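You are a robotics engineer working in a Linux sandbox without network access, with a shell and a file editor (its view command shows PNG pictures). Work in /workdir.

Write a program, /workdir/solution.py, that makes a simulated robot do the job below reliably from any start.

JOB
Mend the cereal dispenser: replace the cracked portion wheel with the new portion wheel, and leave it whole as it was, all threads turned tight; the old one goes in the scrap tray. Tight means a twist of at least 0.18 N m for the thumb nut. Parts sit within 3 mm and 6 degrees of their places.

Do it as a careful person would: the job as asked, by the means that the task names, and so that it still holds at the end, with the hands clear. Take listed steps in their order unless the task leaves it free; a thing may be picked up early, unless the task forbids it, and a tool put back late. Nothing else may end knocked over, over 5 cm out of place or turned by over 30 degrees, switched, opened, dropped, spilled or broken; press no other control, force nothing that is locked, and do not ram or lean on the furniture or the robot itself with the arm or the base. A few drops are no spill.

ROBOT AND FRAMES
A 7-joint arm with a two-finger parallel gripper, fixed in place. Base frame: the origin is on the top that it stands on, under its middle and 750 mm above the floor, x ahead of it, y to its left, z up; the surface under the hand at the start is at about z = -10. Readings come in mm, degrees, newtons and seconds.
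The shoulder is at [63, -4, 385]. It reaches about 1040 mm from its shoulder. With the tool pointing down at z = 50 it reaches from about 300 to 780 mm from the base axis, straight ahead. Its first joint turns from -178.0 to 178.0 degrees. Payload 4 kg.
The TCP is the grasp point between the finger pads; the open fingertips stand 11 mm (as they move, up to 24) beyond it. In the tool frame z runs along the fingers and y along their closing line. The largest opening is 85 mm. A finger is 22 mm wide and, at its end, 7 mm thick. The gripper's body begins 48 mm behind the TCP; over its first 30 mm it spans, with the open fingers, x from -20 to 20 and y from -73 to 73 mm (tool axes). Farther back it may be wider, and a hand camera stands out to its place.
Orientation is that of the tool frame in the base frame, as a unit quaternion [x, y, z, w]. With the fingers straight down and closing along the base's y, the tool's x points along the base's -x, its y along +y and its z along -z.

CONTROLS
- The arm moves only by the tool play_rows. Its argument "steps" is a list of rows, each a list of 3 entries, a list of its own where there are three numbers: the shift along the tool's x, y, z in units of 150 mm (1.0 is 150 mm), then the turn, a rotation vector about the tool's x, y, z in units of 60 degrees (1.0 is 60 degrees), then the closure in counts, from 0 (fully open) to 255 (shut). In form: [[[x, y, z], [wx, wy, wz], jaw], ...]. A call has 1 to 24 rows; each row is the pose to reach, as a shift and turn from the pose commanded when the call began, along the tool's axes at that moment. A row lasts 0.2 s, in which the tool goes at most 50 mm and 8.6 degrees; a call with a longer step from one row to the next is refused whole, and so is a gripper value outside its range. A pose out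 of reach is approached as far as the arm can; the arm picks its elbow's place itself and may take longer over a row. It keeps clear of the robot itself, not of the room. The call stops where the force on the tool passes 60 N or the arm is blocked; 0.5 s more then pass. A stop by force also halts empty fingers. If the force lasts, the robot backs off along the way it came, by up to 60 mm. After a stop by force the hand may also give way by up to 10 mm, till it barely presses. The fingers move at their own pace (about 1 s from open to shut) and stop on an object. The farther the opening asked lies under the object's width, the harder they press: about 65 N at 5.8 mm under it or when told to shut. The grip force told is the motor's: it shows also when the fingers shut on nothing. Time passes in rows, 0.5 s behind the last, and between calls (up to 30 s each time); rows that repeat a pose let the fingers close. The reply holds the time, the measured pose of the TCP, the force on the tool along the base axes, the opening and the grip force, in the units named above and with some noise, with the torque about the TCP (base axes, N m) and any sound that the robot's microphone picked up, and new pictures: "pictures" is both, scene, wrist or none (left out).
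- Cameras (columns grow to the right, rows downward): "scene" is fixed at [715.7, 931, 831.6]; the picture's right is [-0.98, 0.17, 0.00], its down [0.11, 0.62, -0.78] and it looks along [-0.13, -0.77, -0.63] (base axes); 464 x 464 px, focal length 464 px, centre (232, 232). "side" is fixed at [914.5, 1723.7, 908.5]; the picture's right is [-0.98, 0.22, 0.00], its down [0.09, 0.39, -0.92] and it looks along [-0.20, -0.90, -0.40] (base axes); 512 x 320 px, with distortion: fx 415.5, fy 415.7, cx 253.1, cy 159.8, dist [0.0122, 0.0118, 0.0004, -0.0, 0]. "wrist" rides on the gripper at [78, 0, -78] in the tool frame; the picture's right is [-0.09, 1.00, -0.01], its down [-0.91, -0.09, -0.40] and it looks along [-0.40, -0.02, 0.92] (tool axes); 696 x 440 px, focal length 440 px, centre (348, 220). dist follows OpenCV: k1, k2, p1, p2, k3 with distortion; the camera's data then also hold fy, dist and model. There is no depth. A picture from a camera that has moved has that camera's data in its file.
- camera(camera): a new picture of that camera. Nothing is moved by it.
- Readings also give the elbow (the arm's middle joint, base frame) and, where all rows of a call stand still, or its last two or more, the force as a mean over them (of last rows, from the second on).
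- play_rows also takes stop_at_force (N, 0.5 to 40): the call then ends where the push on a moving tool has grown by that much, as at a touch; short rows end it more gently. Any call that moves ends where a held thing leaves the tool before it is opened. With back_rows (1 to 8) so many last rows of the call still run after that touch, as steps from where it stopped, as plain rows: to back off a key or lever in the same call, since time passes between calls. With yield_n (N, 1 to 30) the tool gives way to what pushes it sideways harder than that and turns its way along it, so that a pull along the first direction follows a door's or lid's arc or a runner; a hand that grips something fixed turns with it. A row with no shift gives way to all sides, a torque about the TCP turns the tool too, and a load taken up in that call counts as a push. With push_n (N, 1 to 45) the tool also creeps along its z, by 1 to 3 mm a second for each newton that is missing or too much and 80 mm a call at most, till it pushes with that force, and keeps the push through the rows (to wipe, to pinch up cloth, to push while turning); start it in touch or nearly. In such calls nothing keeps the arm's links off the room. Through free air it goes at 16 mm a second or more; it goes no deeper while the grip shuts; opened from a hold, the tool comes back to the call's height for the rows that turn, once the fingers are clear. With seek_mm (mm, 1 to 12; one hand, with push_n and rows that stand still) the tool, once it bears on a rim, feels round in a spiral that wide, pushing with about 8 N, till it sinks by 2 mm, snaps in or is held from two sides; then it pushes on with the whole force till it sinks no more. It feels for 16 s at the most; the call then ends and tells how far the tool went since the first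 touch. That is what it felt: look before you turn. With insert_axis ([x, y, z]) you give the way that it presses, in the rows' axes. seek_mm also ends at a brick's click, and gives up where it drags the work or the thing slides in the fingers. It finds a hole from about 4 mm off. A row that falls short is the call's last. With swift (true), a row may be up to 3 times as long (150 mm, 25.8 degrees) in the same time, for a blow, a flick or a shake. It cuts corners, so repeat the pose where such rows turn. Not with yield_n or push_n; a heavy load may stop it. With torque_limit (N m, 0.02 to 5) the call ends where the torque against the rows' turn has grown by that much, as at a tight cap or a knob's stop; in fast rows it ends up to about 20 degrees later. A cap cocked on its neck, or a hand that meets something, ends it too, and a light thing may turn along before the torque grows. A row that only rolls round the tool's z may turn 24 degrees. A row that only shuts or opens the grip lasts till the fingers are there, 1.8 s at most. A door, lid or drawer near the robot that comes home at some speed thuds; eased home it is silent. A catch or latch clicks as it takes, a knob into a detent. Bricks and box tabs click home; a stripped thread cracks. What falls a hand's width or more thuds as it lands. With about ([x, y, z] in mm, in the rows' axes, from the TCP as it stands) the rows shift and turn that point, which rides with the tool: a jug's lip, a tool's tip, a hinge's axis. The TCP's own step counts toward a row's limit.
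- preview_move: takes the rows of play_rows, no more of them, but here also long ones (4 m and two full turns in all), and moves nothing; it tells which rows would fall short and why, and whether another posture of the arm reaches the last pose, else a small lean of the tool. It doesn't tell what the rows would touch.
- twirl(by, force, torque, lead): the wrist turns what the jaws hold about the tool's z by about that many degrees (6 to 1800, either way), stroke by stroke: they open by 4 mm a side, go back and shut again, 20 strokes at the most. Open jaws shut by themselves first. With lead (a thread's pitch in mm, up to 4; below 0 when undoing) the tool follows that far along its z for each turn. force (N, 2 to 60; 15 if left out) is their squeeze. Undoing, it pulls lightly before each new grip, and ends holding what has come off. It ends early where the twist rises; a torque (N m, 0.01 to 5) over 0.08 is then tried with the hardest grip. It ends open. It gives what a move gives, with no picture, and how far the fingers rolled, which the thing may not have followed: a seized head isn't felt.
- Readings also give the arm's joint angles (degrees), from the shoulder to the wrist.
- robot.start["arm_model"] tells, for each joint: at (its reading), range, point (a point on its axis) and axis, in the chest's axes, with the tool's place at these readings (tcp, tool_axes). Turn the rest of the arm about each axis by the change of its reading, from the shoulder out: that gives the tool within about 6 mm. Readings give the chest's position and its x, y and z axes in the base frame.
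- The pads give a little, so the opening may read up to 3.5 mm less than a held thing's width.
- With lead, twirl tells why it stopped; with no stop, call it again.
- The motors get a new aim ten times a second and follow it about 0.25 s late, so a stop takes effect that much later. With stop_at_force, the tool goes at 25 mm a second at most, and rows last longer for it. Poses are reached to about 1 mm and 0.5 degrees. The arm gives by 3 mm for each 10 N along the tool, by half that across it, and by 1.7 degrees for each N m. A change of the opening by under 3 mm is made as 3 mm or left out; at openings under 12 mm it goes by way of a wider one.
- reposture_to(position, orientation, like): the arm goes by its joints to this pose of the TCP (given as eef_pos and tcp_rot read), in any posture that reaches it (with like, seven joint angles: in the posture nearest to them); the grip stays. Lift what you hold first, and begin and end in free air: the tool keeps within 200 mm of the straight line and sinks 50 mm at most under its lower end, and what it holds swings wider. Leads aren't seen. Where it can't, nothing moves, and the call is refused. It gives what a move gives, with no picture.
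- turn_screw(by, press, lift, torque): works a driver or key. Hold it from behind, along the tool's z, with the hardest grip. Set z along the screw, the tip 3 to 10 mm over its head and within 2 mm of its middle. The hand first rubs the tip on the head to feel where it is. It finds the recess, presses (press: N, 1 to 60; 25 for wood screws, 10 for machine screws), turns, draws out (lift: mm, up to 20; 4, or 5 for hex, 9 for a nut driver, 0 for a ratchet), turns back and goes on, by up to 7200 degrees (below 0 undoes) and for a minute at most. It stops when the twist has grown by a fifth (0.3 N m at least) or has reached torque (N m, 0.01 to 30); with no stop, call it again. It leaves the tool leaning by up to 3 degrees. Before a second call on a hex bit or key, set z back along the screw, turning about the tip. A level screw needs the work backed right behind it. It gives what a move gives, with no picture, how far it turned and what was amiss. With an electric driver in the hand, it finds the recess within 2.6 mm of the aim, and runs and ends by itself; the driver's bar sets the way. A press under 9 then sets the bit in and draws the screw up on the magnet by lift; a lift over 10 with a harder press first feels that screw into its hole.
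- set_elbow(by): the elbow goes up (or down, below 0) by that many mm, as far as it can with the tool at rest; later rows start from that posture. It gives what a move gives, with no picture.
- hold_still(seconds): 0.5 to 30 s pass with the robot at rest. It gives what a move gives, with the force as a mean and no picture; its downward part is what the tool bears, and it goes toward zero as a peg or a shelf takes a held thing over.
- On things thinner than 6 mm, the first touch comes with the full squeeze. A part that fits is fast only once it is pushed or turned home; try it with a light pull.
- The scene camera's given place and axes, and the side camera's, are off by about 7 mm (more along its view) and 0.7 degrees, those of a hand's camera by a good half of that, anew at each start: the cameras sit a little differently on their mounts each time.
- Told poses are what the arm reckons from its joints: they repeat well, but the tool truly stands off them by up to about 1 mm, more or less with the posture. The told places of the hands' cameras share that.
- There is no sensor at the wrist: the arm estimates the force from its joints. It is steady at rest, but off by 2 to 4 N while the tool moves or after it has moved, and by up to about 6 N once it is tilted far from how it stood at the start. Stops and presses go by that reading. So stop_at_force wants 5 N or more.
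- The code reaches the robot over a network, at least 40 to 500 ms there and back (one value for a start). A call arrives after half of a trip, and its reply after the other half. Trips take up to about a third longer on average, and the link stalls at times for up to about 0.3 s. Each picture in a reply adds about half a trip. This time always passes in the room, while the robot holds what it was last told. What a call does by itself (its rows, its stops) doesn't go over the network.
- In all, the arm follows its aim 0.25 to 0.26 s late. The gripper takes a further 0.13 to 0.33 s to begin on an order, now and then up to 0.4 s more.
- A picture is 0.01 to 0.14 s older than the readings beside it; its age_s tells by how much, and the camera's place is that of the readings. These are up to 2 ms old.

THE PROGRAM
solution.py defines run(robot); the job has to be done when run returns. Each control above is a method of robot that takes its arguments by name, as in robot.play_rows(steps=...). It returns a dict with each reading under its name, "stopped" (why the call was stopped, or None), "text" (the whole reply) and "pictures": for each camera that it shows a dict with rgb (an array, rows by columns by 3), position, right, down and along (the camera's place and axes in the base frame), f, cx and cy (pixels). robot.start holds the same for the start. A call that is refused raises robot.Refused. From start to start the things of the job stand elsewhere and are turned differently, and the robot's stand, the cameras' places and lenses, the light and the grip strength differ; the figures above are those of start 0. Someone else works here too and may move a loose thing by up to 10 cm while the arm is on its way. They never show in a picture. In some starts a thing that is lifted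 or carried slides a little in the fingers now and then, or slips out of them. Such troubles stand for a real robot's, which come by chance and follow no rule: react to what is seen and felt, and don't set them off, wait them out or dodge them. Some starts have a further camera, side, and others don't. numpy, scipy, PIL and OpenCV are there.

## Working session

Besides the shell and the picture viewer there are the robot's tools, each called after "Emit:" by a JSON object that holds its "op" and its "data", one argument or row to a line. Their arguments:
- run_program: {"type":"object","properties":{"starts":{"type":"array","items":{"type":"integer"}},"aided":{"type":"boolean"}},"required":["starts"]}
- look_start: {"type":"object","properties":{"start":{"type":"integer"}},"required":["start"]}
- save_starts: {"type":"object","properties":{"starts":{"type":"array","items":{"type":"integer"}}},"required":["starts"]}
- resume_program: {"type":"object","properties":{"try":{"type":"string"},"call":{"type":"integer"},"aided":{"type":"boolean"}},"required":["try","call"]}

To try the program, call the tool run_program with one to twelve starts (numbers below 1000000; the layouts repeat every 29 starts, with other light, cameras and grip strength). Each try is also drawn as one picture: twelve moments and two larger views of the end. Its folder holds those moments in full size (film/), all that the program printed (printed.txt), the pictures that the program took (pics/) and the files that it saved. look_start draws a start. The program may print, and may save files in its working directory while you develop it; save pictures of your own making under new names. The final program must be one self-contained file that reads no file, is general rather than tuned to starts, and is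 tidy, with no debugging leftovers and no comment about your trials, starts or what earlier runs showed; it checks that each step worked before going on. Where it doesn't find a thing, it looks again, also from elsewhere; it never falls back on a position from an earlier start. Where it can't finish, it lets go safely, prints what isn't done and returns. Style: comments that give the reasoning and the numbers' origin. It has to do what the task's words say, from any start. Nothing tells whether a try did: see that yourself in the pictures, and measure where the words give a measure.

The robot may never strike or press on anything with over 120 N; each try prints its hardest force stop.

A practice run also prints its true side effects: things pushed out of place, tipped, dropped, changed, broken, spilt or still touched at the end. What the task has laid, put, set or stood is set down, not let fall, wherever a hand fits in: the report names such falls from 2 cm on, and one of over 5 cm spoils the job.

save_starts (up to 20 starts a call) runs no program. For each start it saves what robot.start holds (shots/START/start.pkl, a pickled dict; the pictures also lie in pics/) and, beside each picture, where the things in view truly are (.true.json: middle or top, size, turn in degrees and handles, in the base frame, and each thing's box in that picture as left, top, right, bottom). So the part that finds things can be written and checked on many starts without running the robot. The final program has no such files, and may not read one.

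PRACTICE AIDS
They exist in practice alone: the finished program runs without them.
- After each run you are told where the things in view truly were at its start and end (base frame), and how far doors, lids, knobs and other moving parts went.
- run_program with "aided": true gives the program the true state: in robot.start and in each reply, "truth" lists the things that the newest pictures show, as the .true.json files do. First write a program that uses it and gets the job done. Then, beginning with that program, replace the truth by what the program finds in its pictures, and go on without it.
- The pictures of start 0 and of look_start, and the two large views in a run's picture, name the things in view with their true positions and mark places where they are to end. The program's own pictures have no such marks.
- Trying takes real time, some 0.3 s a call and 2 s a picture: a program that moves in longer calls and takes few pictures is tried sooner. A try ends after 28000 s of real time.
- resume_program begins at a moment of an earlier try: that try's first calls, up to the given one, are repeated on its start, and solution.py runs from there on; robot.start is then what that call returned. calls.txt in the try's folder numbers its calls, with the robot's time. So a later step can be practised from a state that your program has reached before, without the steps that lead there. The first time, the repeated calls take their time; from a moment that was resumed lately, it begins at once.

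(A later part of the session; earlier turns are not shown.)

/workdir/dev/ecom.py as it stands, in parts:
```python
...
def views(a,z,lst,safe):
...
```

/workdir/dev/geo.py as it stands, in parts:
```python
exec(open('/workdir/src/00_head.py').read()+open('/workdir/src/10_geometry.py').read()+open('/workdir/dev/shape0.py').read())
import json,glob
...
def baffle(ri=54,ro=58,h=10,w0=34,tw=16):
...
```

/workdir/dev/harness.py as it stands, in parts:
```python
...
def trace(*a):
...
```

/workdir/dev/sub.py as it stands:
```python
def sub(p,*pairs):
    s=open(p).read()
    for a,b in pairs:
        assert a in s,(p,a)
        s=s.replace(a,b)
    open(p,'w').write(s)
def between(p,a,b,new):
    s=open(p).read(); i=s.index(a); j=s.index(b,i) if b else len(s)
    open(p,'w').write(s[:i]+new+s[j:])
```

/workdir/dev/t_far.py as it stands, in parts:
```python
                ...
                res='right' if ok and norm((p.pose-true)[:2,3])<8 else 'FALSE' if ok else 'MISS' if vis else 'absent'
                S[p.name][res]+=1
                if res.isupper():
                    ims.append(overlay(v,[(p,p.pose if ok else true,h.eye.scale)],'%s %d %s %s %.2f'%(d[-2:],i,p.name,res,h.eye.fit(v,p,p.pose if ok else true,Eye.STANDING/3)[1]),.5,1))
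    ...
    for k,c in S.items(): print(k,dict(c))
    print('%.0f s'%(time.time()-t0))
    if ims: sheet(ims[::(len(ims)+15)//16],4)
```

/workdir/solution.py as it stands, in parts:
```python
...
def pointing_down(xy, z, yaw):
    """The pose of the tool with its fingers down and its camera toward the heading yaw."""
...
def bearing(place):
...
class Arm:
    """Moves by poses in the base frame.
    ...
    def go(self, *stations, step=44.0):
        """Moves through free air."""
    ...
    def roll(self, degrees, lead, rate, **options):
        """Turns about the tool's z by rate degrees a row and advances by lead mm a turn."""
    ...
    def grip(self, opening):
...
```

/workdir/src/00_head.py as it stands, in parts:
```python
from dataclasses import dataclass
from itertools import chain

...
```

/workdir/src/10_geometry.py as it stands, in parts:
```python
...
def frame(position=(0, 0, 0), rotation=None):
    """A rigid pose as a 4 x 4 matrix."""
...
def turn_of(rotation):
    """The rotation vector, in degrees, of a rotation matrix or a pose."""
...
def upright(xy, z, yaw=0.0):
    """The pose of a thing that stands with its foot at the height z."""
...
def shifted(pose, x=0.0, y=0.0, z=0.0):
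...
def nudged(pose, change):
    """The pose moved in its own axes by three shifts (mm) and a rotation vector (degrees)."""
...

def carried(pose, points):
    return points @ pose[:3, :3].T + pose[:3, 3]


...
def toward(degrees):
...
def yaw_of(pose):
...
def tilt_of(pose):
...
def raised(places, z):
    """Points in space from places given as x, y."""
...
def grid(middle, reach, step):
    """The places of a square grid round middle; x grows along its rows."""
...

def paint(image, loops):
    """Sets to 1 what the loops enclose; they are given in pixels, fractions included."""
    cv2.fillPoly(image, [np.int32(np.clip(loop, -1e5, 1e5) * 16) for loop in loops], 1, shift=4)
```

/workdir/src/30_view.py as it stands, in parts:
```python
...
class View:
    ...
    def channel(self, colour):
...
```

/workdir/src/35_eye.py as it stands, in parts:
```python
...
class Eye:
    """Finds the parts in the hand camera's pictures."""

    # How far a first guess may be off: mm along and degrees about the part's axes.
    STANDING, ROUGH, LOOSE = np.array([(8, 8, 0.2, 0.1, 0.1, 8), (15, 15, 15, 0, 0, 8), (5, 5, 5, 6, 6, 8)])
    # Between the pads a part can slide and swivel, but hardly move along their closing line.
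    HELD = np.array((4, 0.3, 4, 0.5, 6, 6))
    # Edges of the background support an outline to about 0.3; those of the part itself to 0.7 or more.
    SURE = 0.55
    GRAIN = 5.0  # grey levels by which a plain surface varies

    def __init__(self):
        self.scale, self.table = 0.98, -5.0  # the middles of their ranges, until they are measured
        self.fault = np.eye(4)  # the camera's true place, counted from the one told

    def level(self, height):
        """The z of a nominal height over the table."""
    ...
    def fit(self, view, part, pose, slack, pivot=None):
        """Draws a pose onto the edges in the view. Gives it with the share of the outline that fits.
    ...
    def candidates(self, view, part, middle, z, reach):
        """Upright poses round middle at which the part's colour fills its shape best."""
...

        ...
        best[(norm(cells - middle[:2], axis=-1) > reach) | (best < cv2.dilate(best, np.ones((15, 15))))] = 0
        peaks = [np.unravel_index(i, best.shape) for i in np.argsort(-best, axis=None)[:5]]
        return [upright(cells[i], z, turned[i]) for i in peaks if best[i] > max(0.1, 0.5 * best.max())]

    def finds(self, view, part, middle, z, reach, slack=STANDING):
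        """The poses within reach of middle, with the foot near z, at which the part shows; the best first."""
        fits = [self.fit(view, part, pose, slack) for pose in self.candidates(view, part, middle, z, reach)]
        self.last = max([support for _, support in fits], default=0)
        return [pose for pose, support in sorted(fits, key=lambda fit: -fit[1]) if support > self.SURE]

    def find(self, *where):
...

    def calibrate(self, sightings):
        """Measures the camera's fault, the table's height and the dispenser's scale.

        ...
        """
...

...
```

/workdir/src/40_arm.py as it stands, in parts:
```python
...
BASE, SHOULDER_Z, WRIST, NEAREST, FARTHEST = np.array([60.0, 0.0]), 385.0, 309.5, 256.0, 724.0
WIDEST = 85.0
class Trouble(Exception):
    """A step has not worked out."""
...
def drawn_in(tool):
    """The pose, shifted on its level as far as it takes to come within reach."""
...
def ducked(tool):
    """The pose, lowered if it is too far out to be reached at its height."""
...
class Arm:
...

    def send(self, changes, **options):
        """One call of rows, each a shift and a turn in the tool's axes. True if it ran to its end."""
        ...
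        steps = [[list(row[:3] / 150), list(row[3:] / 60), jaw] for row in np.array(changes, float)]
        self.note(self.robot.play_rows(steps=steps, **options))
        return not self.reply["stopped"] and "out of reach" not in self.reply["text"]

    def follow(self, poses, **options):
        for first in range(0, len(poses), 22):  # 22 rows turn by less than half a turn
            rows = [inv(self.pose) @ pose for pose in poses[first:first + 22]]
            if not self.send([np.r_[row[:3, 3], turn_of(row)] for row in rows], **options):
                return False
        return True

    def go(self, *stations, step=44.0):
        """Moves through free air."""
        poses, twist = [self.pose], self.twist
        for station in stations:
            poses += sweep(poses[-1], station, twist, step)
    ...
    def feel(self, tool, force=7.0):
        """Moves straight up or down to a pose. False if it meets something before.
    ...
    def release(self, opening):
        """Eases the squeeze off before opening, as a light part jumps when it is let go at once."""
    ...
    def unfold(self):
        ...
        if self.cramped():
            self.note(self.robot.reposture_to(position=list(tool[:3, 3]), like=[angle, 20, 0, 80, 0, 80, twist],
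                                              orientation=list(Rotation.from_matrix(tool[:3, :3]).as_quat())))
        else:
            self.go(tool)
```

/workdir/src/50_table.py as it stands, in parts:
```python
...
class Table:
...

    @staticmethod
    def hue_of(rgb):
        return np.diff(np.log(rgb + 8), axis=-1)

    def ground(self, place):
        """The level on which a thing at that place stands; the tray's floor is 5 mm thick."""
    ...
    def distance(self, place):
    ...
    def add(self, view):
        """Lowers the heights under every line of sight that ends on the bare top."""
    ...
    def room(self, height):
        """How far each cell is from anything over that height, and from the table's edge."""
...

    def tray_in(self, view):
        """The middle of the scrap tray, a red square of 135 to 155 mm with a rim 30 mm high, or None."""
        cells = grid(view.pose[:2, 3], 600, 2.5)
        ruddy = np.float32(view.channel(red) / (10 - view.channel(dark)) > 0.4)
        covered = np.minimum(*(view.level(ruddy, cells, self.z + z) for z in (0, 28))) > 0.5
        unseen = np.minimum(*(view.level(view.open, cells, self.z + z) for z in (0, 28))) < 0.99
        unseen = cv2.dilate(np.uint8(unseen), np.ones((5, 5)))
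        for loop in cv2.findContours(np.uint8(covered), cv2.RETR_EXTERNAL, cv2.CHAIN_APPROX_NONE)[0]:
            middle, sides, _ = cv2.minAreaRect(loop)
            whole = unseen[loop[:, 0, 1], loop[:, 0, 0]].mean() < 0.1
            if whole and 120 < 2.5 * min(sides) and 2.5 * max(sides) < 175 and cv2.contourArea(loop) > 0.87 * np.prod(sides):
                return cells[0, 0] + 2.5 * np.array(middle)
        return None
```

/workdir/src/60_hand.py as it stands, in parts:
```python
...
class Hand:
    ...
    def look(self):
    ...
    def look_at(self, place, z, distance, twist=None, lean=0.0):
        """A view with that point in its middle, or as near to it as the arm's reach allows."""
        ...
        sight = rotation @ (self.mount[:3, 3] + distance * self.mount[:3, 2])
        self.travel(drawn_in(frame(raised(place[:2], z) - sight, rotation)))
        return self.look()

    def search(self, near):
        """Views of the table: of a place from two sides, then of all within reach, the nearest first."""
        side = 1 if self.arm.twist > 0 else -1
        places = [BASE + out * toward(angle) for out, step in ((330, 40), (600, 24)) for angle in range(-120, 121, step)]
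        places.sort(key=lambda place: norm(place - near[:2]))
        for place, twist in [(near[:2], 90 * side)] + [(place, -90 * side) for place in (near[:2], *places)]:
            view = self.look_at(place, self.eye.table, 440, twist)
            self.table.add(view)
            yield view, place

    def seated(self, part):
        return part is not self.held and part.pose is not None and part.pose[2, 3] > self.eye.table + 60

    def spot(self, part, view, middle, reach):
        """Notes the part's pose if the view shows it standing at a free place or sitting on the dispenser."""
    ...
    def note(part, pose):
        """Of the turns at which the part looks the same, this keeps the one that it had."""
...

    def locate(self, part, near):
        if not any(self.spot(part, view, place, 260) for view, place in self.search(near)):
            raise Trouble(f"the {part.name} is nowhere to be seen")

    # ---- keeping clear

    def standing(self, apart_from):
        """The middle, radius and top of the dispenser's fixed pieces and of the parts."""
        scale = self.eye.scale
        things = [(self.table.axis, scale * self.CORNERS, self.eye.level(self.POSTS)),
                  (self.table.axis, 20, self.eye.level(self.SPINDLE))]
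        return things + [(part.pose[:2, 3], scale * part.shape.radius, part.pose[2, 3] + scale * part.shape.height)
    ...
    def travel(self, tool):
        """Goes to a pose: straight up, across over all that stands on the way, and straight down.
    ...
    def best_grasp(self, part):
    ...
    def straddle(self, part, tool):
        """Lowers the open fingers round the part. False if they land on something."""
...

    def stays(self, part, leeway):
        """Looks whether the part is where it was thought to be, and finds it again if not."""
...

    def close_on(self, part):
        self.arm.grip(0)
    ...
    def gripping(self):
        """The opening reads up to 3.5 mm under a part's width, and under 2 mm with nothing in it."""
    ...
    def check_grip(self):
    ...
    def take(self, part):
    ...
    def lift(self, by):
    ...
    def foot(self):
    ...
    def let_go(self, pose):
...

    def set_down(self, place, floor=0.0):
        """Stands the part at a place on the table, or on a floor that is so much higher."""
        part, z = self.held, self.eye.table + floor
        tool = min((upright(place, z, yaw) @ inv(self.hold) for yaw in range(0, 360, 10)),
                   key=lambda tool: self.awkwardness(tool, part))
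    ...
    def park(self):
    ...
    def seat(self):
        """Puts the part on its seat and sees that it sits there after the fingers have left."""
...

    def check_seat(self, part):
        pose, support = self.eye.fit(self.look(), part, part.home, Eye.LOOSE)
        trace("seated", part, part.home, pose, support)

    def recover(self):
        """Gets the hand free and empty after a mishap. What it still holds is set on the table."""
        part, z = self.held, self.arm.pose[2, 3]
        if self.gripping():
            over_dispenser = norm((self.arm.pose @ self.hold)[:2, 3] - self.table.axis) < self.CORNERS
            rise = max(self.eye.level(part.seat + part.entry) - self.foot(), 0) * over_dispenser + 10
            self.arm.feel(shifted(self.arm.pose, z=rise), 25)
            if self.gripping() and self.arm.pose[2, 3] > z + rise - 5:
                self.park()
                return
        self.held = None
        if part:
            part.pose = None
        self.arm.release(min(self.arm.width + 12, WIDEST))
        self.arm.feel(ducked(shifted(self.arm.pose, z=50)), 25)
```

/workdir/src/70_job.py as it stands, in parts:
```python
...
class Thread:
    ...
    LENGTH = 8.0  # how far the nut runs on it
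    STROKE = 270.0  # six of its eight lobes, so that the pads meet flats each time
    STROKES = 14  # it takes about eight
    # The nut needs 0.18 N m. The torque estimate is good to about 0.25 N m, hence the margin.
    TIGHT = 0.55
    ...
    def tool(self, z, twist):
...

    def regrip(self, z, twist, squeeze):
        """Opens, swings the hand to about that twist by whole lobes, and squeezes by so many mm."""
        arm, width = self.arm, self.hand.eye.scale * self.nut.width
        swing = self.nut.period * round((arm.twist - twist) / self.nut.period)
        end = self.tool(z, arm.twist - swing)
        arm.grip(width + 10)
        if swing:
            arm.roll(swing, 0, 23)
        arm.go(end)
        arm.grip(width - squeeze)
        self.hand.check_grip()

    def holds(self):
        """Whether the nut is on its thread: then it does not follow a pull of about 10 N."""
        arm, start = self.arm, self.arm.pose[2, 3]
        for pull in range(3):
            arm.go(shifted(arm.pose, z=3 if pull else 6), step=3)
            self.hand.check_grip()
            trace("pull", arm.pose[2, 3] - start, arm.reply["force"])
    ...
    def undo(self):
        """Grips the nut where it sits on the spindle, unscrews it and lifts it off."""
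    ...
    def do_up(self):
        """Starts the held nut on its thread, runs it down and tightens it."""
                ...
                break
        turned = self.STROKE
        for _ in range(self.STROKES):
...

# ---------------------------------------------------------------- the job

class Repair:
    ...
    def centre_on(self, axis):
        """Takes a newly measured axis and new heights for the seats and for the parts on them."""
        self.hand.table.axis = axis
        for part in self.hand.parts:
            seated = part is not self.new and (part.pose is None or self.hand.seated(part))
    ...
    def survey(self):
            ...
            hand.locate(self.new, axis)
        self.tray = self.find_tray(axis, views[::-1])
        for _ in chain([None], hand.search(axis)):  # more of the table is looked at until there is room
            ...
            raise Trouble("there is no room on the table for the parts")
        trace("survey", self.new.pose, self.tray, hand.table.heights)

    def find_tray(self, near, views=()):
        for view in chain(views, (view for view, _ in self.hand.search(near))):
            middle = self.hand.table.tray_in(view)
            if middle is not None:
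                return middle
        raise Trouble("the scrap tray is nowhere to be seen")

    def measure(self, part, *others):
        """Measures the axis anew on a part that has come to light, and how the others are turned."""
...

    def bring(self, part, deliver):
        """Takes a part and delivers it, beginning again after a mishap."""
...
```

```bash
cd /workdir && cat > /tmp/e.py <<'EOF'
exec(open('dev/sub.py').read())
sub('src/35_eye.py',('axis=None)[:5]]','axis=None)[:40]]'),('max(0.1, 0.5 * best.max())','max(0.1, 0.4 * best.max())'),
('''        fits = [self.fit(view, part, pose, slack) for pose in self.candidates(view, part, middle, z, reach)]
''','''        fits = []
        for pose in self.candidates(view, part, middle, z, reach):
            fits.append(self.fit(view, part, pose, slack))
            if fits[-1][1] > self.CERTAIN:
                break
'''),('    SURE = 0.55\n','    SURE, CERTAIN = 0.55, 0.8\n'))
sub('dev/t_far.py',('''                S[p.name][res]+=1''','''                S[p.name][res]+=1
                if ok: SUP[p.name,res].append(h.eye.fit(v,p,p.pose,Eye.STANDING/30)[1])'''),('ims=[];','ims=[]; SUP=collections.defaultdict(list);'),
("    print('%.0f s'","    for k,c in sorted(SUP.items()): print(k,np.sort(c)[:8] if k[1]=='right' else np.sort(c)[::-1][:8])\n    print('%.0f s'"))
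EOF
python3 /tmp/e.py && python3 dev/t_far.py 019
```

```text
lid {'absent': 42, 'right': 15, 'FALSE': 1}
hopper {'absent': 44, 'right': 12}
thumb nut {'right': 25, 'absent': 25, 'FALSE': 5}
stirrer {'right': 21, 'absent': 26, 'FALSE': 8}
baffle plate {'absent': 37, 'right': 8}
new wheel {'right': 20, 'absent': 25}
cracked wheel {'right': 16, 'absent': 25}
('baffle plate', 'right') [0.81 0.82 0.91 0.95 0.98 0.99 0.99 1.  ]
('cracked wheel', 'right') [0.7  0.79 0.82 0.87 0.88 0.89 0.93 0.95]
('hopper', 'right') [0.78 0.79 0.8  0.81 0.85 0.85 0.88 0.89]
('lid', 'FALSE') [0.57]
('lid', 'right') [0.74 0.8  0.81 0.85 0.88 0.88 0.9  0.92]
('new wheel', 'right') [0.76 0.78 0.81 0.82 0.85 0.86 0.87 0.94]
('stirrer', 'FALSE') [0.76 0.74 0.67 0.64 0.62 0.56 0.56 0.54]
('stirrer', 'right') [0.77 0.79 0.8  0.85 0.89 0.92 0.92 0.93]
('thumb nut', 'FALSE') [0.73 0.62 0.58 0.57 0.57]
('thumb nut', 'right') [0.77 0.77 0.78 0.78 0.82 0.84 0.84 0.86]
239 s
```

```bash
cd /workdir && cat > dev/x1.py <<'EOF'

def run(robot):
    arm = Arm(robot); arm.opening = 41.2; axis = np.array((568.3, 118.7))
    def yaw():
        return [int(t['yaw']) for t in arm.reply.get('truth', []) if t['name'] == 'thumb nut']
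    arm.roll(-135, 0, 23); arm.go(pointing_down(axis, 185.8, bearing(axis) + arm.twist))
    arm.grip(0); print(yaw(), arm.reply['torque'], arm.width); out = []
    for i in range(70):
        arm.roll(1.5, 1.25, 0.75)
        out.append('%.0f:%.2f/%.1f%s' % (arm.twist, arm.reply['torque'][2], arm.width, yaw() if yaw() != [-74] else ''))
    print(' '.join(out))
EOF
cat src/*.py dev/x1.py > solution.py
```

```text
(no output)
```

Emit:
{"op": "resume_program", "data": {
  "try": "019_start39",
  "call": 278,
  "aided": true
}}

```text
start 39: the program ran to its end; ended at 717 s after 73 calls; force stops 0; side effects: cd nut is still touched; picture: runs/022_start39/film.png
truly, at the start (base frame, mm): portion wheel middle [400.0, 62.0, 23.0], turned -95.0 degrees; baffle plate middle [573.0, 111.0, 122.0], turned -145.0 degrees; cereal stirrer middle [560.0, 113.0, 148.0], turned -145.0 degrees; cereal hopper middle [568.0, 118.0, 171.0], turned -145.0 degrees; hopper lid middle [568.0, 118.0, 234.0], turned -145.0 degrees; thumb nut middle [568.0, 118.0, 166.0], turned -145.0 degrees; cracked portion wheel middle [568.0, 118.0, 112.0], turned -145.0 degrees; scrap top [436.0, -149.0, 1.0], turned -158.0 degrees
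truly, at the end (base frame, mm): portion wheel middle [569.0, 118.0, 112.0], turned -151.0 degrees; baffle plate middle [574.0, 111.0, 122.0], turned -145.0 degrees; cereal stirrer middle [560.0, 114.0, 148.0], turned -153.0 degrees; cereal hopper middle [489.0, 330.0, 52.0], turned -176.0 degrees; hopper lid middle [361.0, 209.0, 14.0], turned -125.0 degrees; thumb nut middle [568.0, 118.0, 166.0], turned -74.0 degrees; cracked portion wheel middle [436.0, -152.0, 27.0], turned 60.0 degrees; scrap top [436.0, -149.0, 1.0], turned -158.0 degrees; scrap tray middle [436.0, -149.0, 13.0], turned -158.0 degrees; leaflet middle [994.0, 70.0, 127.0], turned -134.0 degrees
[-58] [-0.56, -0.09, -0.07] 31.5
-3:-0.07/31.5[-59] -5:-0.03/31.5[-60] -6:-0.01/31.5[-61] -8:0.12/31.5[-63] -9:-0.05/31.5[-64] -11:0.09/31.5[-66] -12:0.01/31.5[-67] -14:0.09/31.5[-68] -15:0.12/31.5[-70] -17:0.15/31.5[-71] -18:0.04/31.5[-73] -20:0.17/31.5 -21:0.39/31.2 -22:0.42/31.2 -23:0.51/31.2 -24:0.63/31.2 -26:0.49/31.5 -28:0.64/32.0 -29:0.70/32.0 -31:0.53/32.5 -32:0.70/32.5 -34:0.65/32.8 -36:0.47/32.8 -37:0.40/32.8 -39:0.36/32.8 -40:0.42/32.8 -42:0.28/32.8 -43:0.33/32.8 -45:0.21/32.8 -46:0.18/32.8 -48:0.14/32.8 -49:0.05/32.8 -51:0.17/32.5 -53:0.11/32.5 -54:-0.03/32.5 -56:0.07/32.0 -57:0.00/32.0 -59:-0.15/31.5 -61:-0.09/31.2 -62:-0.14/31.2 -63:0.14/31.2 -64:0.49/31.2 -66:0.41/31.5 -67:0.46/31.5 -68:0.54/31.5 -70:0.45/31.5 -71:0.60/31.5 -73:0.51/32.0 -74:0.53/32.0 -76:0.48/32.5 -77:0.54/32.5 -79:0.43/32.5 -80:0.30/32.8 -82:0.27/32.8 -84:0.43/32.8 -85:0.17/32.8 -87:0.26/32.8 -88:0.26/32.8 -90:0.23/32.8 -91:0.35/32.8 -93:0.12/32.8 -94:0.09/32.8 -96:0.01/32.5 -98:0.06/32.5 -99:0.07/32.5 -101:-0.09/32.0 -102:-0.11/32.0 -104:0.13/31.5 -106:-0.17/31.5 -107:-0.11/31.5
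```

```bash
cd /workdir && cat > /tmp/e.py <<'EOF'
exec(open('dev/sub.py').read())
# ---- arm
between('src/40_arm.py','    def follow(','    def go(','''    def follow(self, poses, **options):
        """Plays a row for each pose, or several where the step is too long for one."""
        rows = []
        for start, end in zip([self.pose] + poses, poses):
            step = change_of(start, end)
            count = int(max(norm(step[:3]) / 48, norm(step[3:]) / 8.2)) + 1
            rows += [nudged(start, step * (i + 1) / count) for i in range(count)]
        return all(self.send([change_of(self.pose, row) for row in rows[first:first + 21]], **options)
                   for first in range(0, len(rows), 21))  # 21 rows turn by less than half a turn

''')
sub('src/10_geometry.py',('''def carried(''','''def change_of(start, end):
    """The nudge that takes one pose to another."""
    step = inv(start) @ end
    return np.r_[step[:3, 3], turn_of(step)]


def carried('''))
# ---- eye
between('src/35_eye.py','    def finds(','    def calibrate(','''    def find(self, view, part, middle, z, reach, slack=STANDING, least=SURE, possible=lambda pose: True):
        """The part's pose if it shows within reach of middle with its foot near z, else None."""
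        best = None
        for pose in self.candidates(view, part, middle, z, reach):
            pose, support = self.fit(view, part, pose, slack)
            if support > least and possible(pose):
                best, least = pose, support
            if least > self.CERTAIN:
                break
        self.last = least
        return best

''')
sub('src/35_eye.py',('SURE, CERTAIN = 0.55, 0.8','SURE, PLAIN, CERTAIN = 0.55, 0.7, 0.8'))
# ---- table
between('src/50_table.py','    def tray_in(',None,'''    def tray_in(self, view):
        """The middle of the scrap tray, a red square of 135 to 155 mm with a rim 30 mm high, or None."""
        cells = grid(view.pose[:2, 3], 600, 2.5)
        ruddy = np.float32(view.channel(red) / (10 - view.channel(dark)) > 0.4)
        for loop in outlines(ruddy):  # the gaps that a wheel in it leaves are filled
            paint(ruddy, [cv2.convexHull(loop)[:, 0]])
        covered = np.minimum(*(view.level(ruddy, cells, self.z + z) for z in (0, 28))) > 0.5
        unseen = np.minimum(*(view.level(view.open, cells, self.z + z) for z in (0, 28))) < 0.99
        unseen = cv2.dilate(np.uint8(unseen), np.ones((5, 5)))
        for loop in outlines(covered):
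            middle, sides, _ = cv2.minAreaRect(loop)
            whole = unseen[loop[:, 0, 1], loop[:, 0, 0]].mean() < 0.15
            square = cv2.contourArea(loop) > 0.87 * np.prod(sides)
            if whole and square and all(120 < 2.5 * side < 175 for side in sides):
                return cells[0, 0] + 2.5 * np.array(middle)
        return None
''')
sub('src/10_geometry.py',('''def paint(''','''def outlines(mask):
    return cv2.findContours(np.uint8(mask), cv2.RETR_EXTERNAL, cv2.CHAIN_APPROX_NONE)[0]


def paint('''))
# ---- hand
sub('src/60_hand.py',
('''        self.travel(drawn_in(frame(raised(place[:2], z) - sight, rotation)))
''','''        self.arm.opening = WIDEST
        self.travel(drawn_in(frame(raised(place, z) - sight, rotation)))
'''))
between('src/60_hand.py','    def search(','    def seated(','''    def search(self, near):
        """Views of the table: of a place from two sides, then of all of it within reach, the nearest first."""
        side = 1 if self.arm.twist > 0 else -1
        places = [BASE + out * toward(angle) for out, step in ((330, 40), (600, 24)) for angle in range(-120, 121, step)]
        places.sort(key=lambda place: norm(place - near))
        for place, twist in [(near, 90 * side)] + [(place, -90 * side) for place in (near, *places)]:
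            if place is near or self.table.room(0)[self.table.distance(place) < 150].any():
                view = self.look_at(place, self.eye.table, 440, twist)
                self.table.add(view)
                yield view, place

''')
between('src/60_hand.py','    def spot(','    @staticmethod\n    def note','''    def spot(self, part, view, middle, reach, least=Eye.PLAIN):
        """Notes the part's pose if the view shows it standing at a free place or sitting on the dispenser."""
        def free(pose):
            return all(norm(pose[:2, 3] - other) > 0.7 * radius + 10 for other, radius, _ in self.standing(part))

        def at_home(pose):
            return norm((pose - part.home)[:3, 3]) < 15
        eye, axis = self.eye, self.table.axis
        pose = eye.find(view, part, middle, self.table.ground(middle), reach, Eye.STANDING, least, free)
        if pose is None and norm(middle - axis) < reach:
            pose = eye.find(view, part, axis, eye.level(part.seat), 12, Eye.ROUGH, least, at_home)
        if pose is not None:
            self.note(part, pose)
        return pose is not None

''')
between('src/60_hand.py','    def locate(','    # ---- keeping clear','''    def locate(self, part, near):
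        """Searches till the part shows, and shows again at that place from closer by and from another side."""
        for view, place in self.search(near):
            if self.spot(part, view, place, 260):
                place, z = part.pose[:2, 3], part.pose[2, 3]
                if self.spot(part, self.look_at(place, z, 300, 0), place, 20):
                    return
                part.pose = None
        raise Trouble(f"the {part.name} is nowhere to be seen")

''')
between('src/60_hand.py','    def stays(','    def close_on(','''    def strayed(self, part):
        """Looks how far the part is from where it was thought to be: mm, or half the degrees. None if unseen."""
        expected = part.pose
        if self.seated(part):
            return 0.0
        if not self.spot(part, self.look(), expected[:2, 3], 110, Eye.SURE):
            return None
        change = change_of(expected, part.pose)
        return max(norm(change[:3]), norm(change[3:]) / 2)

    def approach(self, part):
        """Brings the open fingers round the part, following it if it is moved meanwhile."""
        for _ in range(6):
            grasp = self.best_grasp(part)
            self.arm.opening = self.eye.scale * part.width + self.GAP
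            hover = shifted(part.pose @ grasp, z=part.depth + 40)
            self.travel(hover)
            if self.arm.pose[2, 3] > hover[2, 3] + 10:
                break
            strayed = self.strayed(part)
            trace("hover", part, strayed, self.eye.last)
            if strayed is None:
                self.locate(part, part.pose[:2, 3])
            elif strayed < 8:
                down = self.straddle(part, part.pose @ grasp)
                # In the hand's shadow the part may not show; the opening will tell whether it is there.
                if (self.strayed(part) or 0) < 5 and down:
                    return
                self.arm.go(hover, step=20)
        part.pose = None
        raise Trouble(f"the fingers do not get round the {part.name}")

''')
sub('src/60_hand.py',('''    def set_down(self, place, floor=0.0):
        """Stands the part at a place on the table, or on a floor that is so much higher."""
        part, z = self.held, self.eye.table + floor
''','''    def set_down(self, place):
        """Stands the part at a place on the table or in the tray."""
        part, z = self.held, self.table.ground(place)
'''))
between('src/60_hand.py','    def check_seat(','    def recover(','''    def check_seat(self, part):
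        """Sees that the part sits within the job's 3 mm and 6 degrees, from here or else from two more sides."""
        further = (self.look_at(self.table.axis, part.home[2, 3] + part.shape.level, 230, twist) for twist in (70, -70))
        for view in chain([self.look()], further):
            pose, support = self.eye.fit(view, part, part.home, Eye.LOOSE)
            trace("seated", part, part.home, pose, support)
            if support > Eye.SURE and norm((pose - part.home)[:3, 3]) < 2.8 and tilt_of(pose) < 4:
                return
        part.pose = None
        raise Trouble(f"the {part.name} does not sit right")

''')
# ---- job
sub('src/70_job.py',
('''    STROKE = 270.0  # six of its eight lobes, so that the pads meet flats each time
    STROKES = 14  # it takes about eight
''','''    # Five and a half of its eight lobes: pads that slip all the way end on crests, which shows in the opening.
    STROKE = 247.5
    STROKES = 16  # it takes about nine
    CREST = 0.6  # the opening is 1.6 mm wider over two crests than between them, and is good to 0.3
'''))
between('src/70_job.py','    def regrip(','    def holds(','''    def regrip(self, z, twist, squeeze):
        """Opens, swings the hand to about that twist by whole lobes, and squeezes by so many mm.

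        Gives the torque that is read with the fingers free.
        """
        arm, width = self.arm, self.hand.eye.scale * self.nut.width
        swing = self.nut.period * round((arm.twist - twist) / self.nut.period)
        end = self.tool(z, arm.twist - swing)
        arm.grip(width + 10)
        if swing:
            arm.roll(swing, 0, 23)
        arm.go(end)
        slack = arm.reply["torque"][2]
        arm.grip(width - squeeze)
        self.hand.check_grip()
        return slack

''')
between('src/70_job.py','        turned = self.STROKE','# ---------------------------------------------------------------- the job','''        lowest, flats, turned = z - self.LENGTH, arm.width, self.STROKE
        for _ in range(self.STROKES):
            z = max(z - self.PITCH * turned / 360, lowest)
            self.regrip(z, self.STROKE / 2, 3)
            before = arm.twist
            free = arm.roll(self.STROKE, self.PITCH, 23, torque_limit=0.5) and arm.width < flats + self.CREST
            turned = before - arm.twist
            trace("stroke", free, turned, arm.reply["torque"], arm.reply["force"], arm.width)
            if not free and self.tighten(max(z - self.PITCH * turned / 360, lowest)):
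                hand.let_go(nut.home)
                hand.check_seat(nut)
                return
        raise Trouble("the thumb nut does not get tight")

    def tighten(self, z):
        """Turns on in small steps with the hardest grip. True once the nut resists enough.

        A weak grip gives before TIGHT is reached, and the lobes force the pads apart. That
        takes 0.3 N m or more as well: 35 N or more on lobes that stand 9 mm apart.
        """
        arm = self.arm
        slack, narrowest = self.regrip(z, 40, WIDEST), arm.width
        for _ in range(60):  # two lobes
            arm.roll(1.5, self.PITCH, 0.75)
            twist, narrowest = arm.reply["torque"][2] - slack, min(narrowest, arm.width)
            trace("tighten", twist, arm.twist, arm.width)
            if twist > self.TIGHT or (twist > self.TIGHT / 2 and arm.width > narrowest + self.CREST):
                return True
        return False


''')
sub('src/70_job.py',('''        self.hand.table.axis = axis
''','''        self.hand.table.axis, self.hand.table.z = axis, self.eye.table
'''),('''        self.tray = self.find_tray(axis, views[::-1])''','''        self.find_tray(axis, views[::-1])'''),
('self.new.pose, self.tray, hand','self.new.pose, hand.table.tray, hand'),
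('''            middle = self.hand.table.tray_in(view)
            if middle is not None:
                return middle
''','''            middle = self.hand.table.tray_in(view)
            if middle is not None:
                self.hand.table.tray = middle
                return view
'''),('''    def find_tray(self, near, views=()):
''','''    def find_tray(self, near, views=()):
        """Notes where the tray is now. Gives the view that shows it."""
'''))
between('src/70_job.py','    def bring(',None,'''    def fetch(self, part):
        if part.pose is None:
            self.hand.locate(part, self.arm.pose[:2, 3])
        if part is self.nut and self.hand.seated(part):
            self.thread.undo()
        else:
            self.hand.take(part)

    def take_off(self, part):
        self.fetch(part)
        self.hand.park()

    def put_on(self, part):
        self.fetch(part)
        if part is self.nut:
            self.thread.do_up()
        else:
            self.hand.seat()

    def note_inside(self):
        """Sees how the parts under the hopper are turned, so that they can go back as they were."""
        self.baffle.home = None
        self.measure(self.baffle, self.nut, self.stirrer)
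        self.cup.home = upright(self.hand.table.axis, self.eye.level(self.cup.seat), yaw_of(self.baffle.home))

    def note_cup(self):
        """Measures the cup, whose two posts take the baffle plate's tab, and the old wheel in it."""
        self.measure(self.cup, self.old)
        self.baffle.home[:3, :3] = self.cup.pose[:3, :3]
        self.new.home = self.old.home

    def scrapped(self):
        """Looks whether the old wheel is in the tray; either may have been moved."""
        table = self.hand.table
        view = self.find_tray(table.tray)
        if self.hand.seated(self.old):
            return False
        closer = (self.hand.look_at(table.tray, table.z, 300, twist) for twist in (0,))
        return any(self.hand.spot(self.old, view, table.tray, 35, Eye.SURE) for view in chain([view], closer))

    def scrap(self):
        if not self.scrapped():
            self.fetch(self.old)
            self.hand.set_down(self.hand.table.tray)
            if not self.scrapped():
                raise Trouble("the cracked wheel is not in the tray")

    def steps(self):
        """The job's steps in their order, each with its name."""
        outer, inner = [self.lid, self.hopper], [self.nut, self.stirrer, self.baffle]
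        return [("find the dispenser, the new wheel and the tray", self.survey),
                *[(f"take off the {part.name}", partial(self.take_off, part)) for part in outer],
                ("note how the inner parts sit", self.note_inside),
                *[(f"take off the {part.name}", partial(self.take_off, part)) for part in inner],
                ("note how the old wheel sits", self.note_cup),
                ("scrap the cracked wheel", self.scrap),
                *[(f"put on the {part.name}", partial(self.put_on, part)) for part in [*outer, *inner, self.new][::-1]],
                ("see that the cracked wheel is still in the tray", self.scrap)]

    def persist(self, step):
        """Does a step, and begins it again after a mishap."""
        for _ in range(4):
            try:
                return step()
            except Trouble as trouble:
                print(f"{str(trouble)[:60]}; trying again")
                trace("trouble", str(trouble))
                self.hand.recover()
        return step()


def run(robot):
    repair = Repair(robot)
    steps = repair.steps()
    try:
        while steps:
            repair.persist(steps[0][1])
            del steps[0]
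        print("The dispenser is mended.")
    except Trouble as trouble:
        print(f"Giving up, as {trouble}. Not done: " + "; ".join(name for name, _ in steps[:1]))
        repair.hand.recover()
''')
sub('src/00_head.py',('from itertools','from functools import partial\nfrom itertools'))
sub('src/40_arm.py',('''        self.note(self.robot.play_rows(steps=steps, **options))
''','''        self.order(self.robot.play_rows, steps=steps, **options)
'''),('''    def send(''','''    def order(self, control, **arguments):
        try:
            self.note(control(**arguments))
        except self.robot.Refused as refusal:
            raise Trouble(f"a move was refused ({refusal})") from refusal

    def send('''),('''            self.note(self.robot.reposture_to(position=list(tool[:3, 3]), like=[angle, 20, 0, 80, 0, 80, twist],
                                              orientation=list(Rotation.from_matrix(tool[:3, :3]).as_quat())))
''','''            self.order(self.robot.reposture_to, position=list(tool[:3, 3]), like=[angle, 20, 0, 80, 0, 80, twist],
                       orientation=list(Rotation.from_matrix(tool[:3, :3]).as_quat()))
'''))
between('src/60_hand.py','    def recover(',None,'''    def recover(self):
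        """Gets the hand free and empty after a mishap. What it still holds is set on the table if it comes free."""
        part = self.held
        for _ in range(3):
            if not self.gripping():
                break
            over_dispenser = norm((self.arm.pose @ self.hold)[:2, 3] - self.table.axis) < self.CORNERS
            with suppress(Trouble):
                self.lift(max(self.eye.level(part.seat + part.entry) - self.foot(), 0) * over_dispenser + 10)
                self.park()
        if self.gripping():  # it is never let go in the air
            self.arm.feel(shifted(self.arm.pose, z=self.eye.table - self.foot()))
        if self.held:
            self.held = part.pose = None
            self.arm.release(min(self.arm.width + 12, WIDEST))
        self.arm.feel(ducked(shifted(self.arm.pose, z=50)), 25)
''')
sub('src/00_head.py',('from dataclasses','from contextlib import suppress\nfrom dataclasses'))
EOF
python3 /tmp/e.py && ./build.sh && cat dev/t_park.py | head -30
```

```text
built
__name__='x'
exec(open('/workdir/dev/tl.py').read())
class R: pass
for d in sorted(sum([glob.glob('/workdir/runs/'+a+'*') for a in sys.argv[1:]],[])):
    L=Log(d.split('/')[-1]); TR=pickle.load(open(L.d+'/trace.pkl','rb')); (S,Z),TT=true_sz(L.start)
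    s=[t for t in TR if t[1]=='survey'][0]; c=[t for t in TR if t[1]=='centre'][0]
    vs=[L.view(i,c[5]) for i in L.idx if 0<i<=s[0]]
    h=Hand.__new__(Hand); h.parts=make_parts()[:-1]; h.eye=Eye(); h.eye.scale,h.eye.table=c[3],c[4]; h.table=Table(c[4],c[2],vs); h.berths={}; h.parts[-1].pose=s[2]
    ok=[h.reserve(h.parts[i]) for i in (1,4,0,3,2)]
    print(L.start,len(vs),'tray',s[3]-TT['scrap']['top'][:2],all(ok),[(int(norm(b[0]-BASE)),int(norm(b[0]-c[2]))) for b in h.berths.values()])
```

Emit:
{"op": "run_program", "data": {
  "starts": [37,39,40,41,44,45,46,47],
  "aided": true
}}

```text
start 37: the program ran to its end; ended at 758 s after 378 calls; force stops 0; side effects: none; picture: runs/023_start37/film.png
truly, at the start (base frame, mm): portion wheel middle [289.0, 38.0, 24.0], turned -139.0 degrees; baffle plate middle [494.0, 260.0, 126.0], turned -123.0 degrees; cereal stirrer middle [481.0, 256.0, 152.0], turned -123.0 degrees; cereal hopper middle [486.0, 264.0, 176.0], turned -123.0 degrees; hopper lid middle [486.0, 264.0, 241.0], turned -123.0 degrees; thumb nut middle [486.0, 264.0, 171.0], turned -123.0 degrees; cracked portion wheel middle [486.0, 264.0, 116.0], turned -123.0 degrees; scrap top [494.0, -59.0, 2.0], turned -93.0 degrees
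truly, at the end (base frame, mm): portion wheel middle [487.0, 264.0, 116.0], turned 176.0 degrees; baffle plate middle [494.0, 260.0, 126.0], turned -123.0 degrees; cereal stirrer middle [481.0, 256.0, 152.0], turned -123.0 degrees; cereal hopper middle [487.0, 265.0, 176.0], turned -120.0 degrees; hopper lid middle [487.0, 265.0, 241.0], turned -123.0 degrees; thumb nut middle [486.0, 264.0, 171.0], turned 138.0 degrees; cracked portion wheel middle [495.0, -57.0, 28.0], turned -150.0 degrees; scrap top [495.0, -59.0, 2.0], turned -93.0 degrees; scrap tray middle [495.0, -59.0, 13.0], turned -93.0 degrees; handle board middle [222.0, -379.0, 68.0], turned -160.0 degrees; cross divider middle [204.0, -328.0, 25.0], turned -160.0 degrees; cross divider middle [186.0, -278.0, 25.0], turned -160.0 degrees; divider rest middle [204.0, -328.0, 8.0], turned -160.0 degrees
the thumb nut is not between the fingers; trying again
The dispenser is mended.
real 664 s, cpu 16, calls 378

start 39: the program ran to its end; ended at 704 s after 332 calls; force stops 0; side effects: none; picture: runs/023_start39/film.png
truly, at the start (base frame, mm): portion wheel middle [400.0, 62.0, 23.0], turned -95.0 degrees; baffle plate middle [573.0, 111.0, 122.0], turned -145.0 degrees; cereal stirrer middle [560.0, 113.0, 148.0], turned -145.0 degrees; cereal hopper middle [568.0, 118.0, 171.0], turned -145.0 degrees; hopper lid middle [568.0, 118.0, 234.0], turned -145.0 degrees; thumb nut middle [568.0, 118.0, 166.0], turned -145.0 degrees; cracked portion wheel middle [568.0, 118.0, 112.0], turned -145.0 degrees; scrap top [436.0, -149.0, 1.0], turned -158.0 degrees
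truly, at the end (base frame, mm): portion wheel middle [569.0, 118.0, 112.0], turned -153.0 degrees; baffle plate middle [574.0, 112.0, 122.0], turned -145.0 degrees; cereal stirrer middle [559.0, 114.0, 148.0], turned -155.0 degrees; cereal hopper middle [569.0, 118.0, 171.0], turned -146.0 degrees; hopper lid middle [569.0, 118.0, 234.0], turned -145.0 degrees; thumb nut middle [568.0, 118.0, 166.0], turned -175.0 degrees; cracked portion wheel middle [437.0, -150.0, 27.0], turned -114.0 degrees; scrap top [436.0, -149.0, 1.0], turned -158.0 degrees; scrap tray middle [436.0, -149.0, 13.0], turned -158.0 degrees
The dispenser is mended.
real 650 s, cpu 15, calls 332

start 40: the program ran to its end; ended at 637 s after 319 calls; force stops 0; side effects: none; picture: runs/023_start40/film.png
truly, at the start (base frame, mm): portion wheel middle [556.0, -212.0, 22.0], turned 178.0 degrees; baffle plate middle [476.0, -37.0, 118.0], turned -34.0 degrees; cereal stirrer middle [479.0, -49.0, 144.0], turned -34.0 degrees; cereal hopper middle [471.0, -44.0, 166.0], turned -34.0 degrees; hopper lid middle [471.0, -44.0, 228.0], turned -34.0 degrees; thumb nut middle [471.0, -44.0, 161.0], turned -34.0 degrees; cracked portion wheel middle [471.0, -44.0, 109.0], turned -34.0 degrees; scrap top [750.0, -94.0, 1.0], turned -22.0 degrees; leaflet middle [351.0, 338.0, 127.0], turned -30.0 degrees
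truly, at the end (base frame, mm): portion wheel middle [471.0, -44.0, 109.0], turned -154.0 degrees; baffle plate middle [476.0, -37.0, 118.0], turned -35.0 degrees; cereal stirrer middle [480.0, -50.0, 144.0], turned -34.0 degrees; cereal hopper middle [472.0, -44.0, 166.0], turned -33.0 degrees; hopper lid middle [472.0, -44.0, 228.0], turned -34.0 degrees; thumb nut middle [471.0, -44.0, 161.0], turned 12.0 degrees; cracked portion wheel middle [750.0, -95.0, 26.0], turned -39.0 degrees; scrap top [750.0, -94.0, 1.0], turned -22.0 degrees; scrap tray middle [750.0, -94.0, 12.0], turned -22.0 degrees
The dispenser is mended.
real 553 s, cpu 16, calls 319

start 41: the program ran to its end; ended at 741 s after 358 calls; force stops 0; side effects: none; picture: runs/023_start41/film.png
truly, at the start (base frame, mm): portion wheel middle [458.0, 218.0, 17.0], turned 60.0 degrees; baffle plate middle [604.0, 324.0, 117.0], turned -129.0 degrees; cereal stirrer middle [591.0, 322.0, 143.0], turned -129.0 degrees; cereal hopper middle [598.0, 330.0, 166.0], turned -129.0 degrees; hopper lid middle [598.0, 330.0, 230.0], turned -129.0 degrees; thumb nut middle [598.0, 330.0, 161.0], turned -129.0 degrees; cracked portion wheel middle [598.0, 330.0, 107.0], turned -129.0 degrees; scrap top [621.0, -3.0, -5.0], turned -159.0 degrees
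truly, at the end (base frame, mm): portion wheel middle [598.0, 330.0, 107.0], turned 57.0 degrees; baffle plate middle [604.0, 324.0, 117.0], turned -129.0 degrees; cereal stirrer middle [593.0, 321.0, 143.0], turned -121.0 degrees; cereal hopper middle [598.0, 329.0, 166.0], turned -130.0 degrees; hopper lid middle [598.0, 329.0, 230.0], turned -150.0 degrees; thumb nut middle [598.0, 330.0, 161.0], turned -180.0 degrees; cracked portion wheel middle [622.0, -2.0, 21.0], turned 97.0 degrees; scrap top [622.0, -3.0, -5.0], turned -159.0 degrees; scrap tray middle [622.0, -3.0, 5.0], turned -159.0 degrees; handle board middle [281.0, -223.0, 62.0], turned -140.0 degrees
   [315] heard: thud
   [315] t=662 STOP stopped in row 6: the held thing left the tool; the commanded pose is now the measured one
the lid is not between the fingers; trying again
The dispenser is mended.
real 684 s, cpu 20, calls 358

start 44: the program ran to its end; ended at 1327 s after 651 calls; force stops 0; side effects: none; picture: runs/023_start44/film.png
truly, at the start (base frame, mm): portion wheel middle [445.0, -99.0, 16.0], turned -71.0 degrees; baffle plate middle [557.0, 80.0, 111.0], turned -147.0 degrees; cereal stirrer middle [544.0, 82.0, 136.0], turned -147.0 degrees; cereal hopper middle [552.0, 87.0, 158.0], turned -147.0 degrees; hopper lid middle [552.0, 87.0, 219.0], turned -147.0 degrees; thumb nut middle [552.0, 87.0, 153.0], turned -147.0 degrees; cracked portion wheel middle [552.0, 87.0, 101.0], turned -147.0 degrees; scrap top [337.0, -232.0, -5.0], turned -125.0 degrees
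truly, at the end (base frame, mm): portion wheel middle [553.0, 87.0, 101.0], turned -150.0 degrees; baffle plate middle [558.0, 80.0, 111.0], turned -147.0 degrees; cereal stirrer middle [544.0, 82.0, 136.0], turned -147.0 degrees; cereal hopper middle [553.0, 87.0, 158.0], turned -148.0 degrees; hopper lid middle [553.0, 87.0, 219.0], turned -150.0 degrees; thumb nut middle [552.0, 87.0, 153.0], turned 2.0 degrees; cracked portion wheel middle [337.0, -232.0, 20.0], turned 85.0 degrees; scrap top [337.0, -232.0, -5.0], turned -125.0 degrees; scrap tray middle [337.0, -232.0, 6.0], turned -125.0 degrees
   [193] t=416 STOP stopped in row 5: the held thing left the tool; the commanded pose is now the measured one
the arm did not arrive: stopped in row 5: the held thing lef; trying again
the thumb nut does not sit right; trying again
the thumb nut does not sit right; trying again
The dispenser is mended.
real 1211 s, cpu 22, calls 651

start 45: the program ran to its end; ended at 689 s after 331 calls; force stops 0; side effects: none; picture: runs/023_start45/film.png
truly, at the start (base frame, mm): portion wheel middle [403.0, 501.0, 26.0], turned 26.0 degrees; baffle plate middle [224.0, 423.0, 127.0], turned 52.0 degrees; cereal stirrer middle [238.0, 426.0, 153.0], turned 52.0 degrees; cereal hopper middle [231.0, 418.0, 176.0], turned 52.0 degrees; hopper lid middle [231.0, 418.0, 241.0], turned 52.0 degrees; thumb nut middle [231.0, 418.0, 172.0], turned 52.0 degrees; cracked portion wheel middle [231.0, 418.0, 117.0], turned 52.0 degrees; scrap top [305.0, 648.0, 4.0], turned 85.0 degrees
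truly, at the end (base frame, mm): portion wheel middle [231.0, 418.0, 117.0], turned -8.0 degrees; baffle plate middle [224.0, 423.0, 127.0], turned 52.0 degrees; cereal stirrer middle [237.0, 426.0, 153.0], turned 51.0 degrees; cereal hopper middle [231.0, 418.0, 176.0], turned 51.0 degrees; hopper lid middle [231.0, 417.0, 241.0], turned 52.0 degrees; thumb nut middle [231.0, 418.0, 172.0], turned 155.0 degrees; cracked portion wheel middle [307.0, 647.0, 30.0], turned 70.0 degrees; scrap top [305.0, 648.0, 4.0], turned 85.0 degrees; scrap tray middle [305.0, 648.0, 15.0], turned 85.0 degrees
The dispenser is mended.
real 615 s, cpu 15, calls 331

start 46: the program ran to its end; ended at 928 s after 479 calls; force stops 0; side effects: none; picture: runs/023_start46/film.png
truly, at the start (base frame, mm): portion wheel middle [435.0, 255.0, 24.0], turned -121.0 degrees; baffle plate middle [630.0, 256.0, 124.0], turned -135.0 degrees; cereal stirrer middle [617.0, 255.0, 150.0], turned -135.0 degrees; cereal hopper middle [624.0, 262.0, 173.0], turned -135.0 degrees; hopper lid middle [624.0, 262.0, 237.0], turned -135.0 degrees; thumb nut middle [624.0, 262.0, 169.0], turned -135.0 degrees; cracked portion wheel middle [624.0, 262.0, 114.0], turned -135.0 degrees; scrap top [543.0, 114.0, 5.0], turned 47.0 degrees; cross divider middle [266.0, -147.0, 28.0], turned 175.0 degrees; handle board middle [256.0, -263.0, 74.0], turned 175.0 degrees; cross divider middle [261.0, -205.0, 28.0], turned 175.0 degrees; divider rest middle [261.0, -205.0, 9.0], turned 175.0 degrees
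truly, at the end (base frame, mm): portion wheel middle [625.0, 262.0, 114.0], turned -135.0 degrees; baffle plate middle [631.0, 256.0, 124.0], turned -135.0 degrees; cereal stirrer middle [619.0, 254.0, 150.0], turned -120.0 degrees; cereal hopper middle [625.0, 262.0, 173.0], turned -135.0 degrees; hopper lid middle [442.0, -55.0, 15.0], turned -175.0 degrees; thumb nut middle [624.0, 262.0, 169.0], turned -159.0 degrees; cracked portion wheel middle [541.0, 119.0, 31.0], turned 172.0 degrees; scrap top [543.0, 114.0, 5.0], turned 47.0 degrees
the hopper does not sit right; trying again
the hopper is nowhere to be seen; trying again
the hopper is nowhere to be seen; trying again
the hopper is nowhere to be seen; trying again
Giving up, as the hopper is nowhere to be seen. Not done: put on the hopper
real 800 s, cpu 38, calls 479

start 47: the program ran to its end; ended at 397 s after 193 calls; force stops 0; side effects: none; picture: runs/023_start47/film.png
truly, at the start (base frame, mm): portion wheel middle [366.0, 166.0, 20.0], turned -173.0 degrees; baffle plate middle [528.0, 312.0, 113.0], turned -128.0 degrees; cereal stirrer middle [516.0, 309.0, 137.0], turned -128.0 degrees; cereal hopper middle [522.0, 317.0, 158.0], turned -128.0 degrees; hopper lid middle [522.0, 317.0, 218.0], turned -128.0 degrees; thumb nut middle [522.0, 317.0, 154.0], turned -128.0 degrees; cracked portion wheel middle [522.0, 317.0, 104.0], turned -128.0 degrees; scrap top [486.0, 32.0, 0.0], turned -123.0 degrees
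truly, at the end (base frame, mm): portion wheel middle [366.0, 166.0, 20.0], turned -173.0 degrees; baffle plate middle [528.0, 311.0, 113.0], turned -128.0 degrees; cereal stirrer middle [516.0, 309.0, 137.0], turned -128.0 degrees; cereal hopper middle [522.0, 316.0, 158.0], turned -128.0 degrees; hopper lid middle [670.0, 150.0, 12.0], turned -150.0 degrees; thumb nut middle [522.0, 317.0, 154.0], turned -128.0 degrees; cracked portion wheel middle [522.0, 317.0, 104.0], turned -128.0 degrees; scrap top [486.0, 32.0, 0.0], turned -123.0 degrees; scrap tray middle [486.0, 32.0, 10.0], turned -123.0 degrees; leaflet middle [909.0, 476.0, 123.0], turned -107.0 degrees
the lid is not between the fingers; trying again
the fingers do not get round the lid; trying again
the fingers do not get round the lid; trying again
the fingers do not get round the lid; trying again
Giving up, as the fingers do not get round the lid. Not done: take off the lid
real 292 s, cpu 14, calls 193
```

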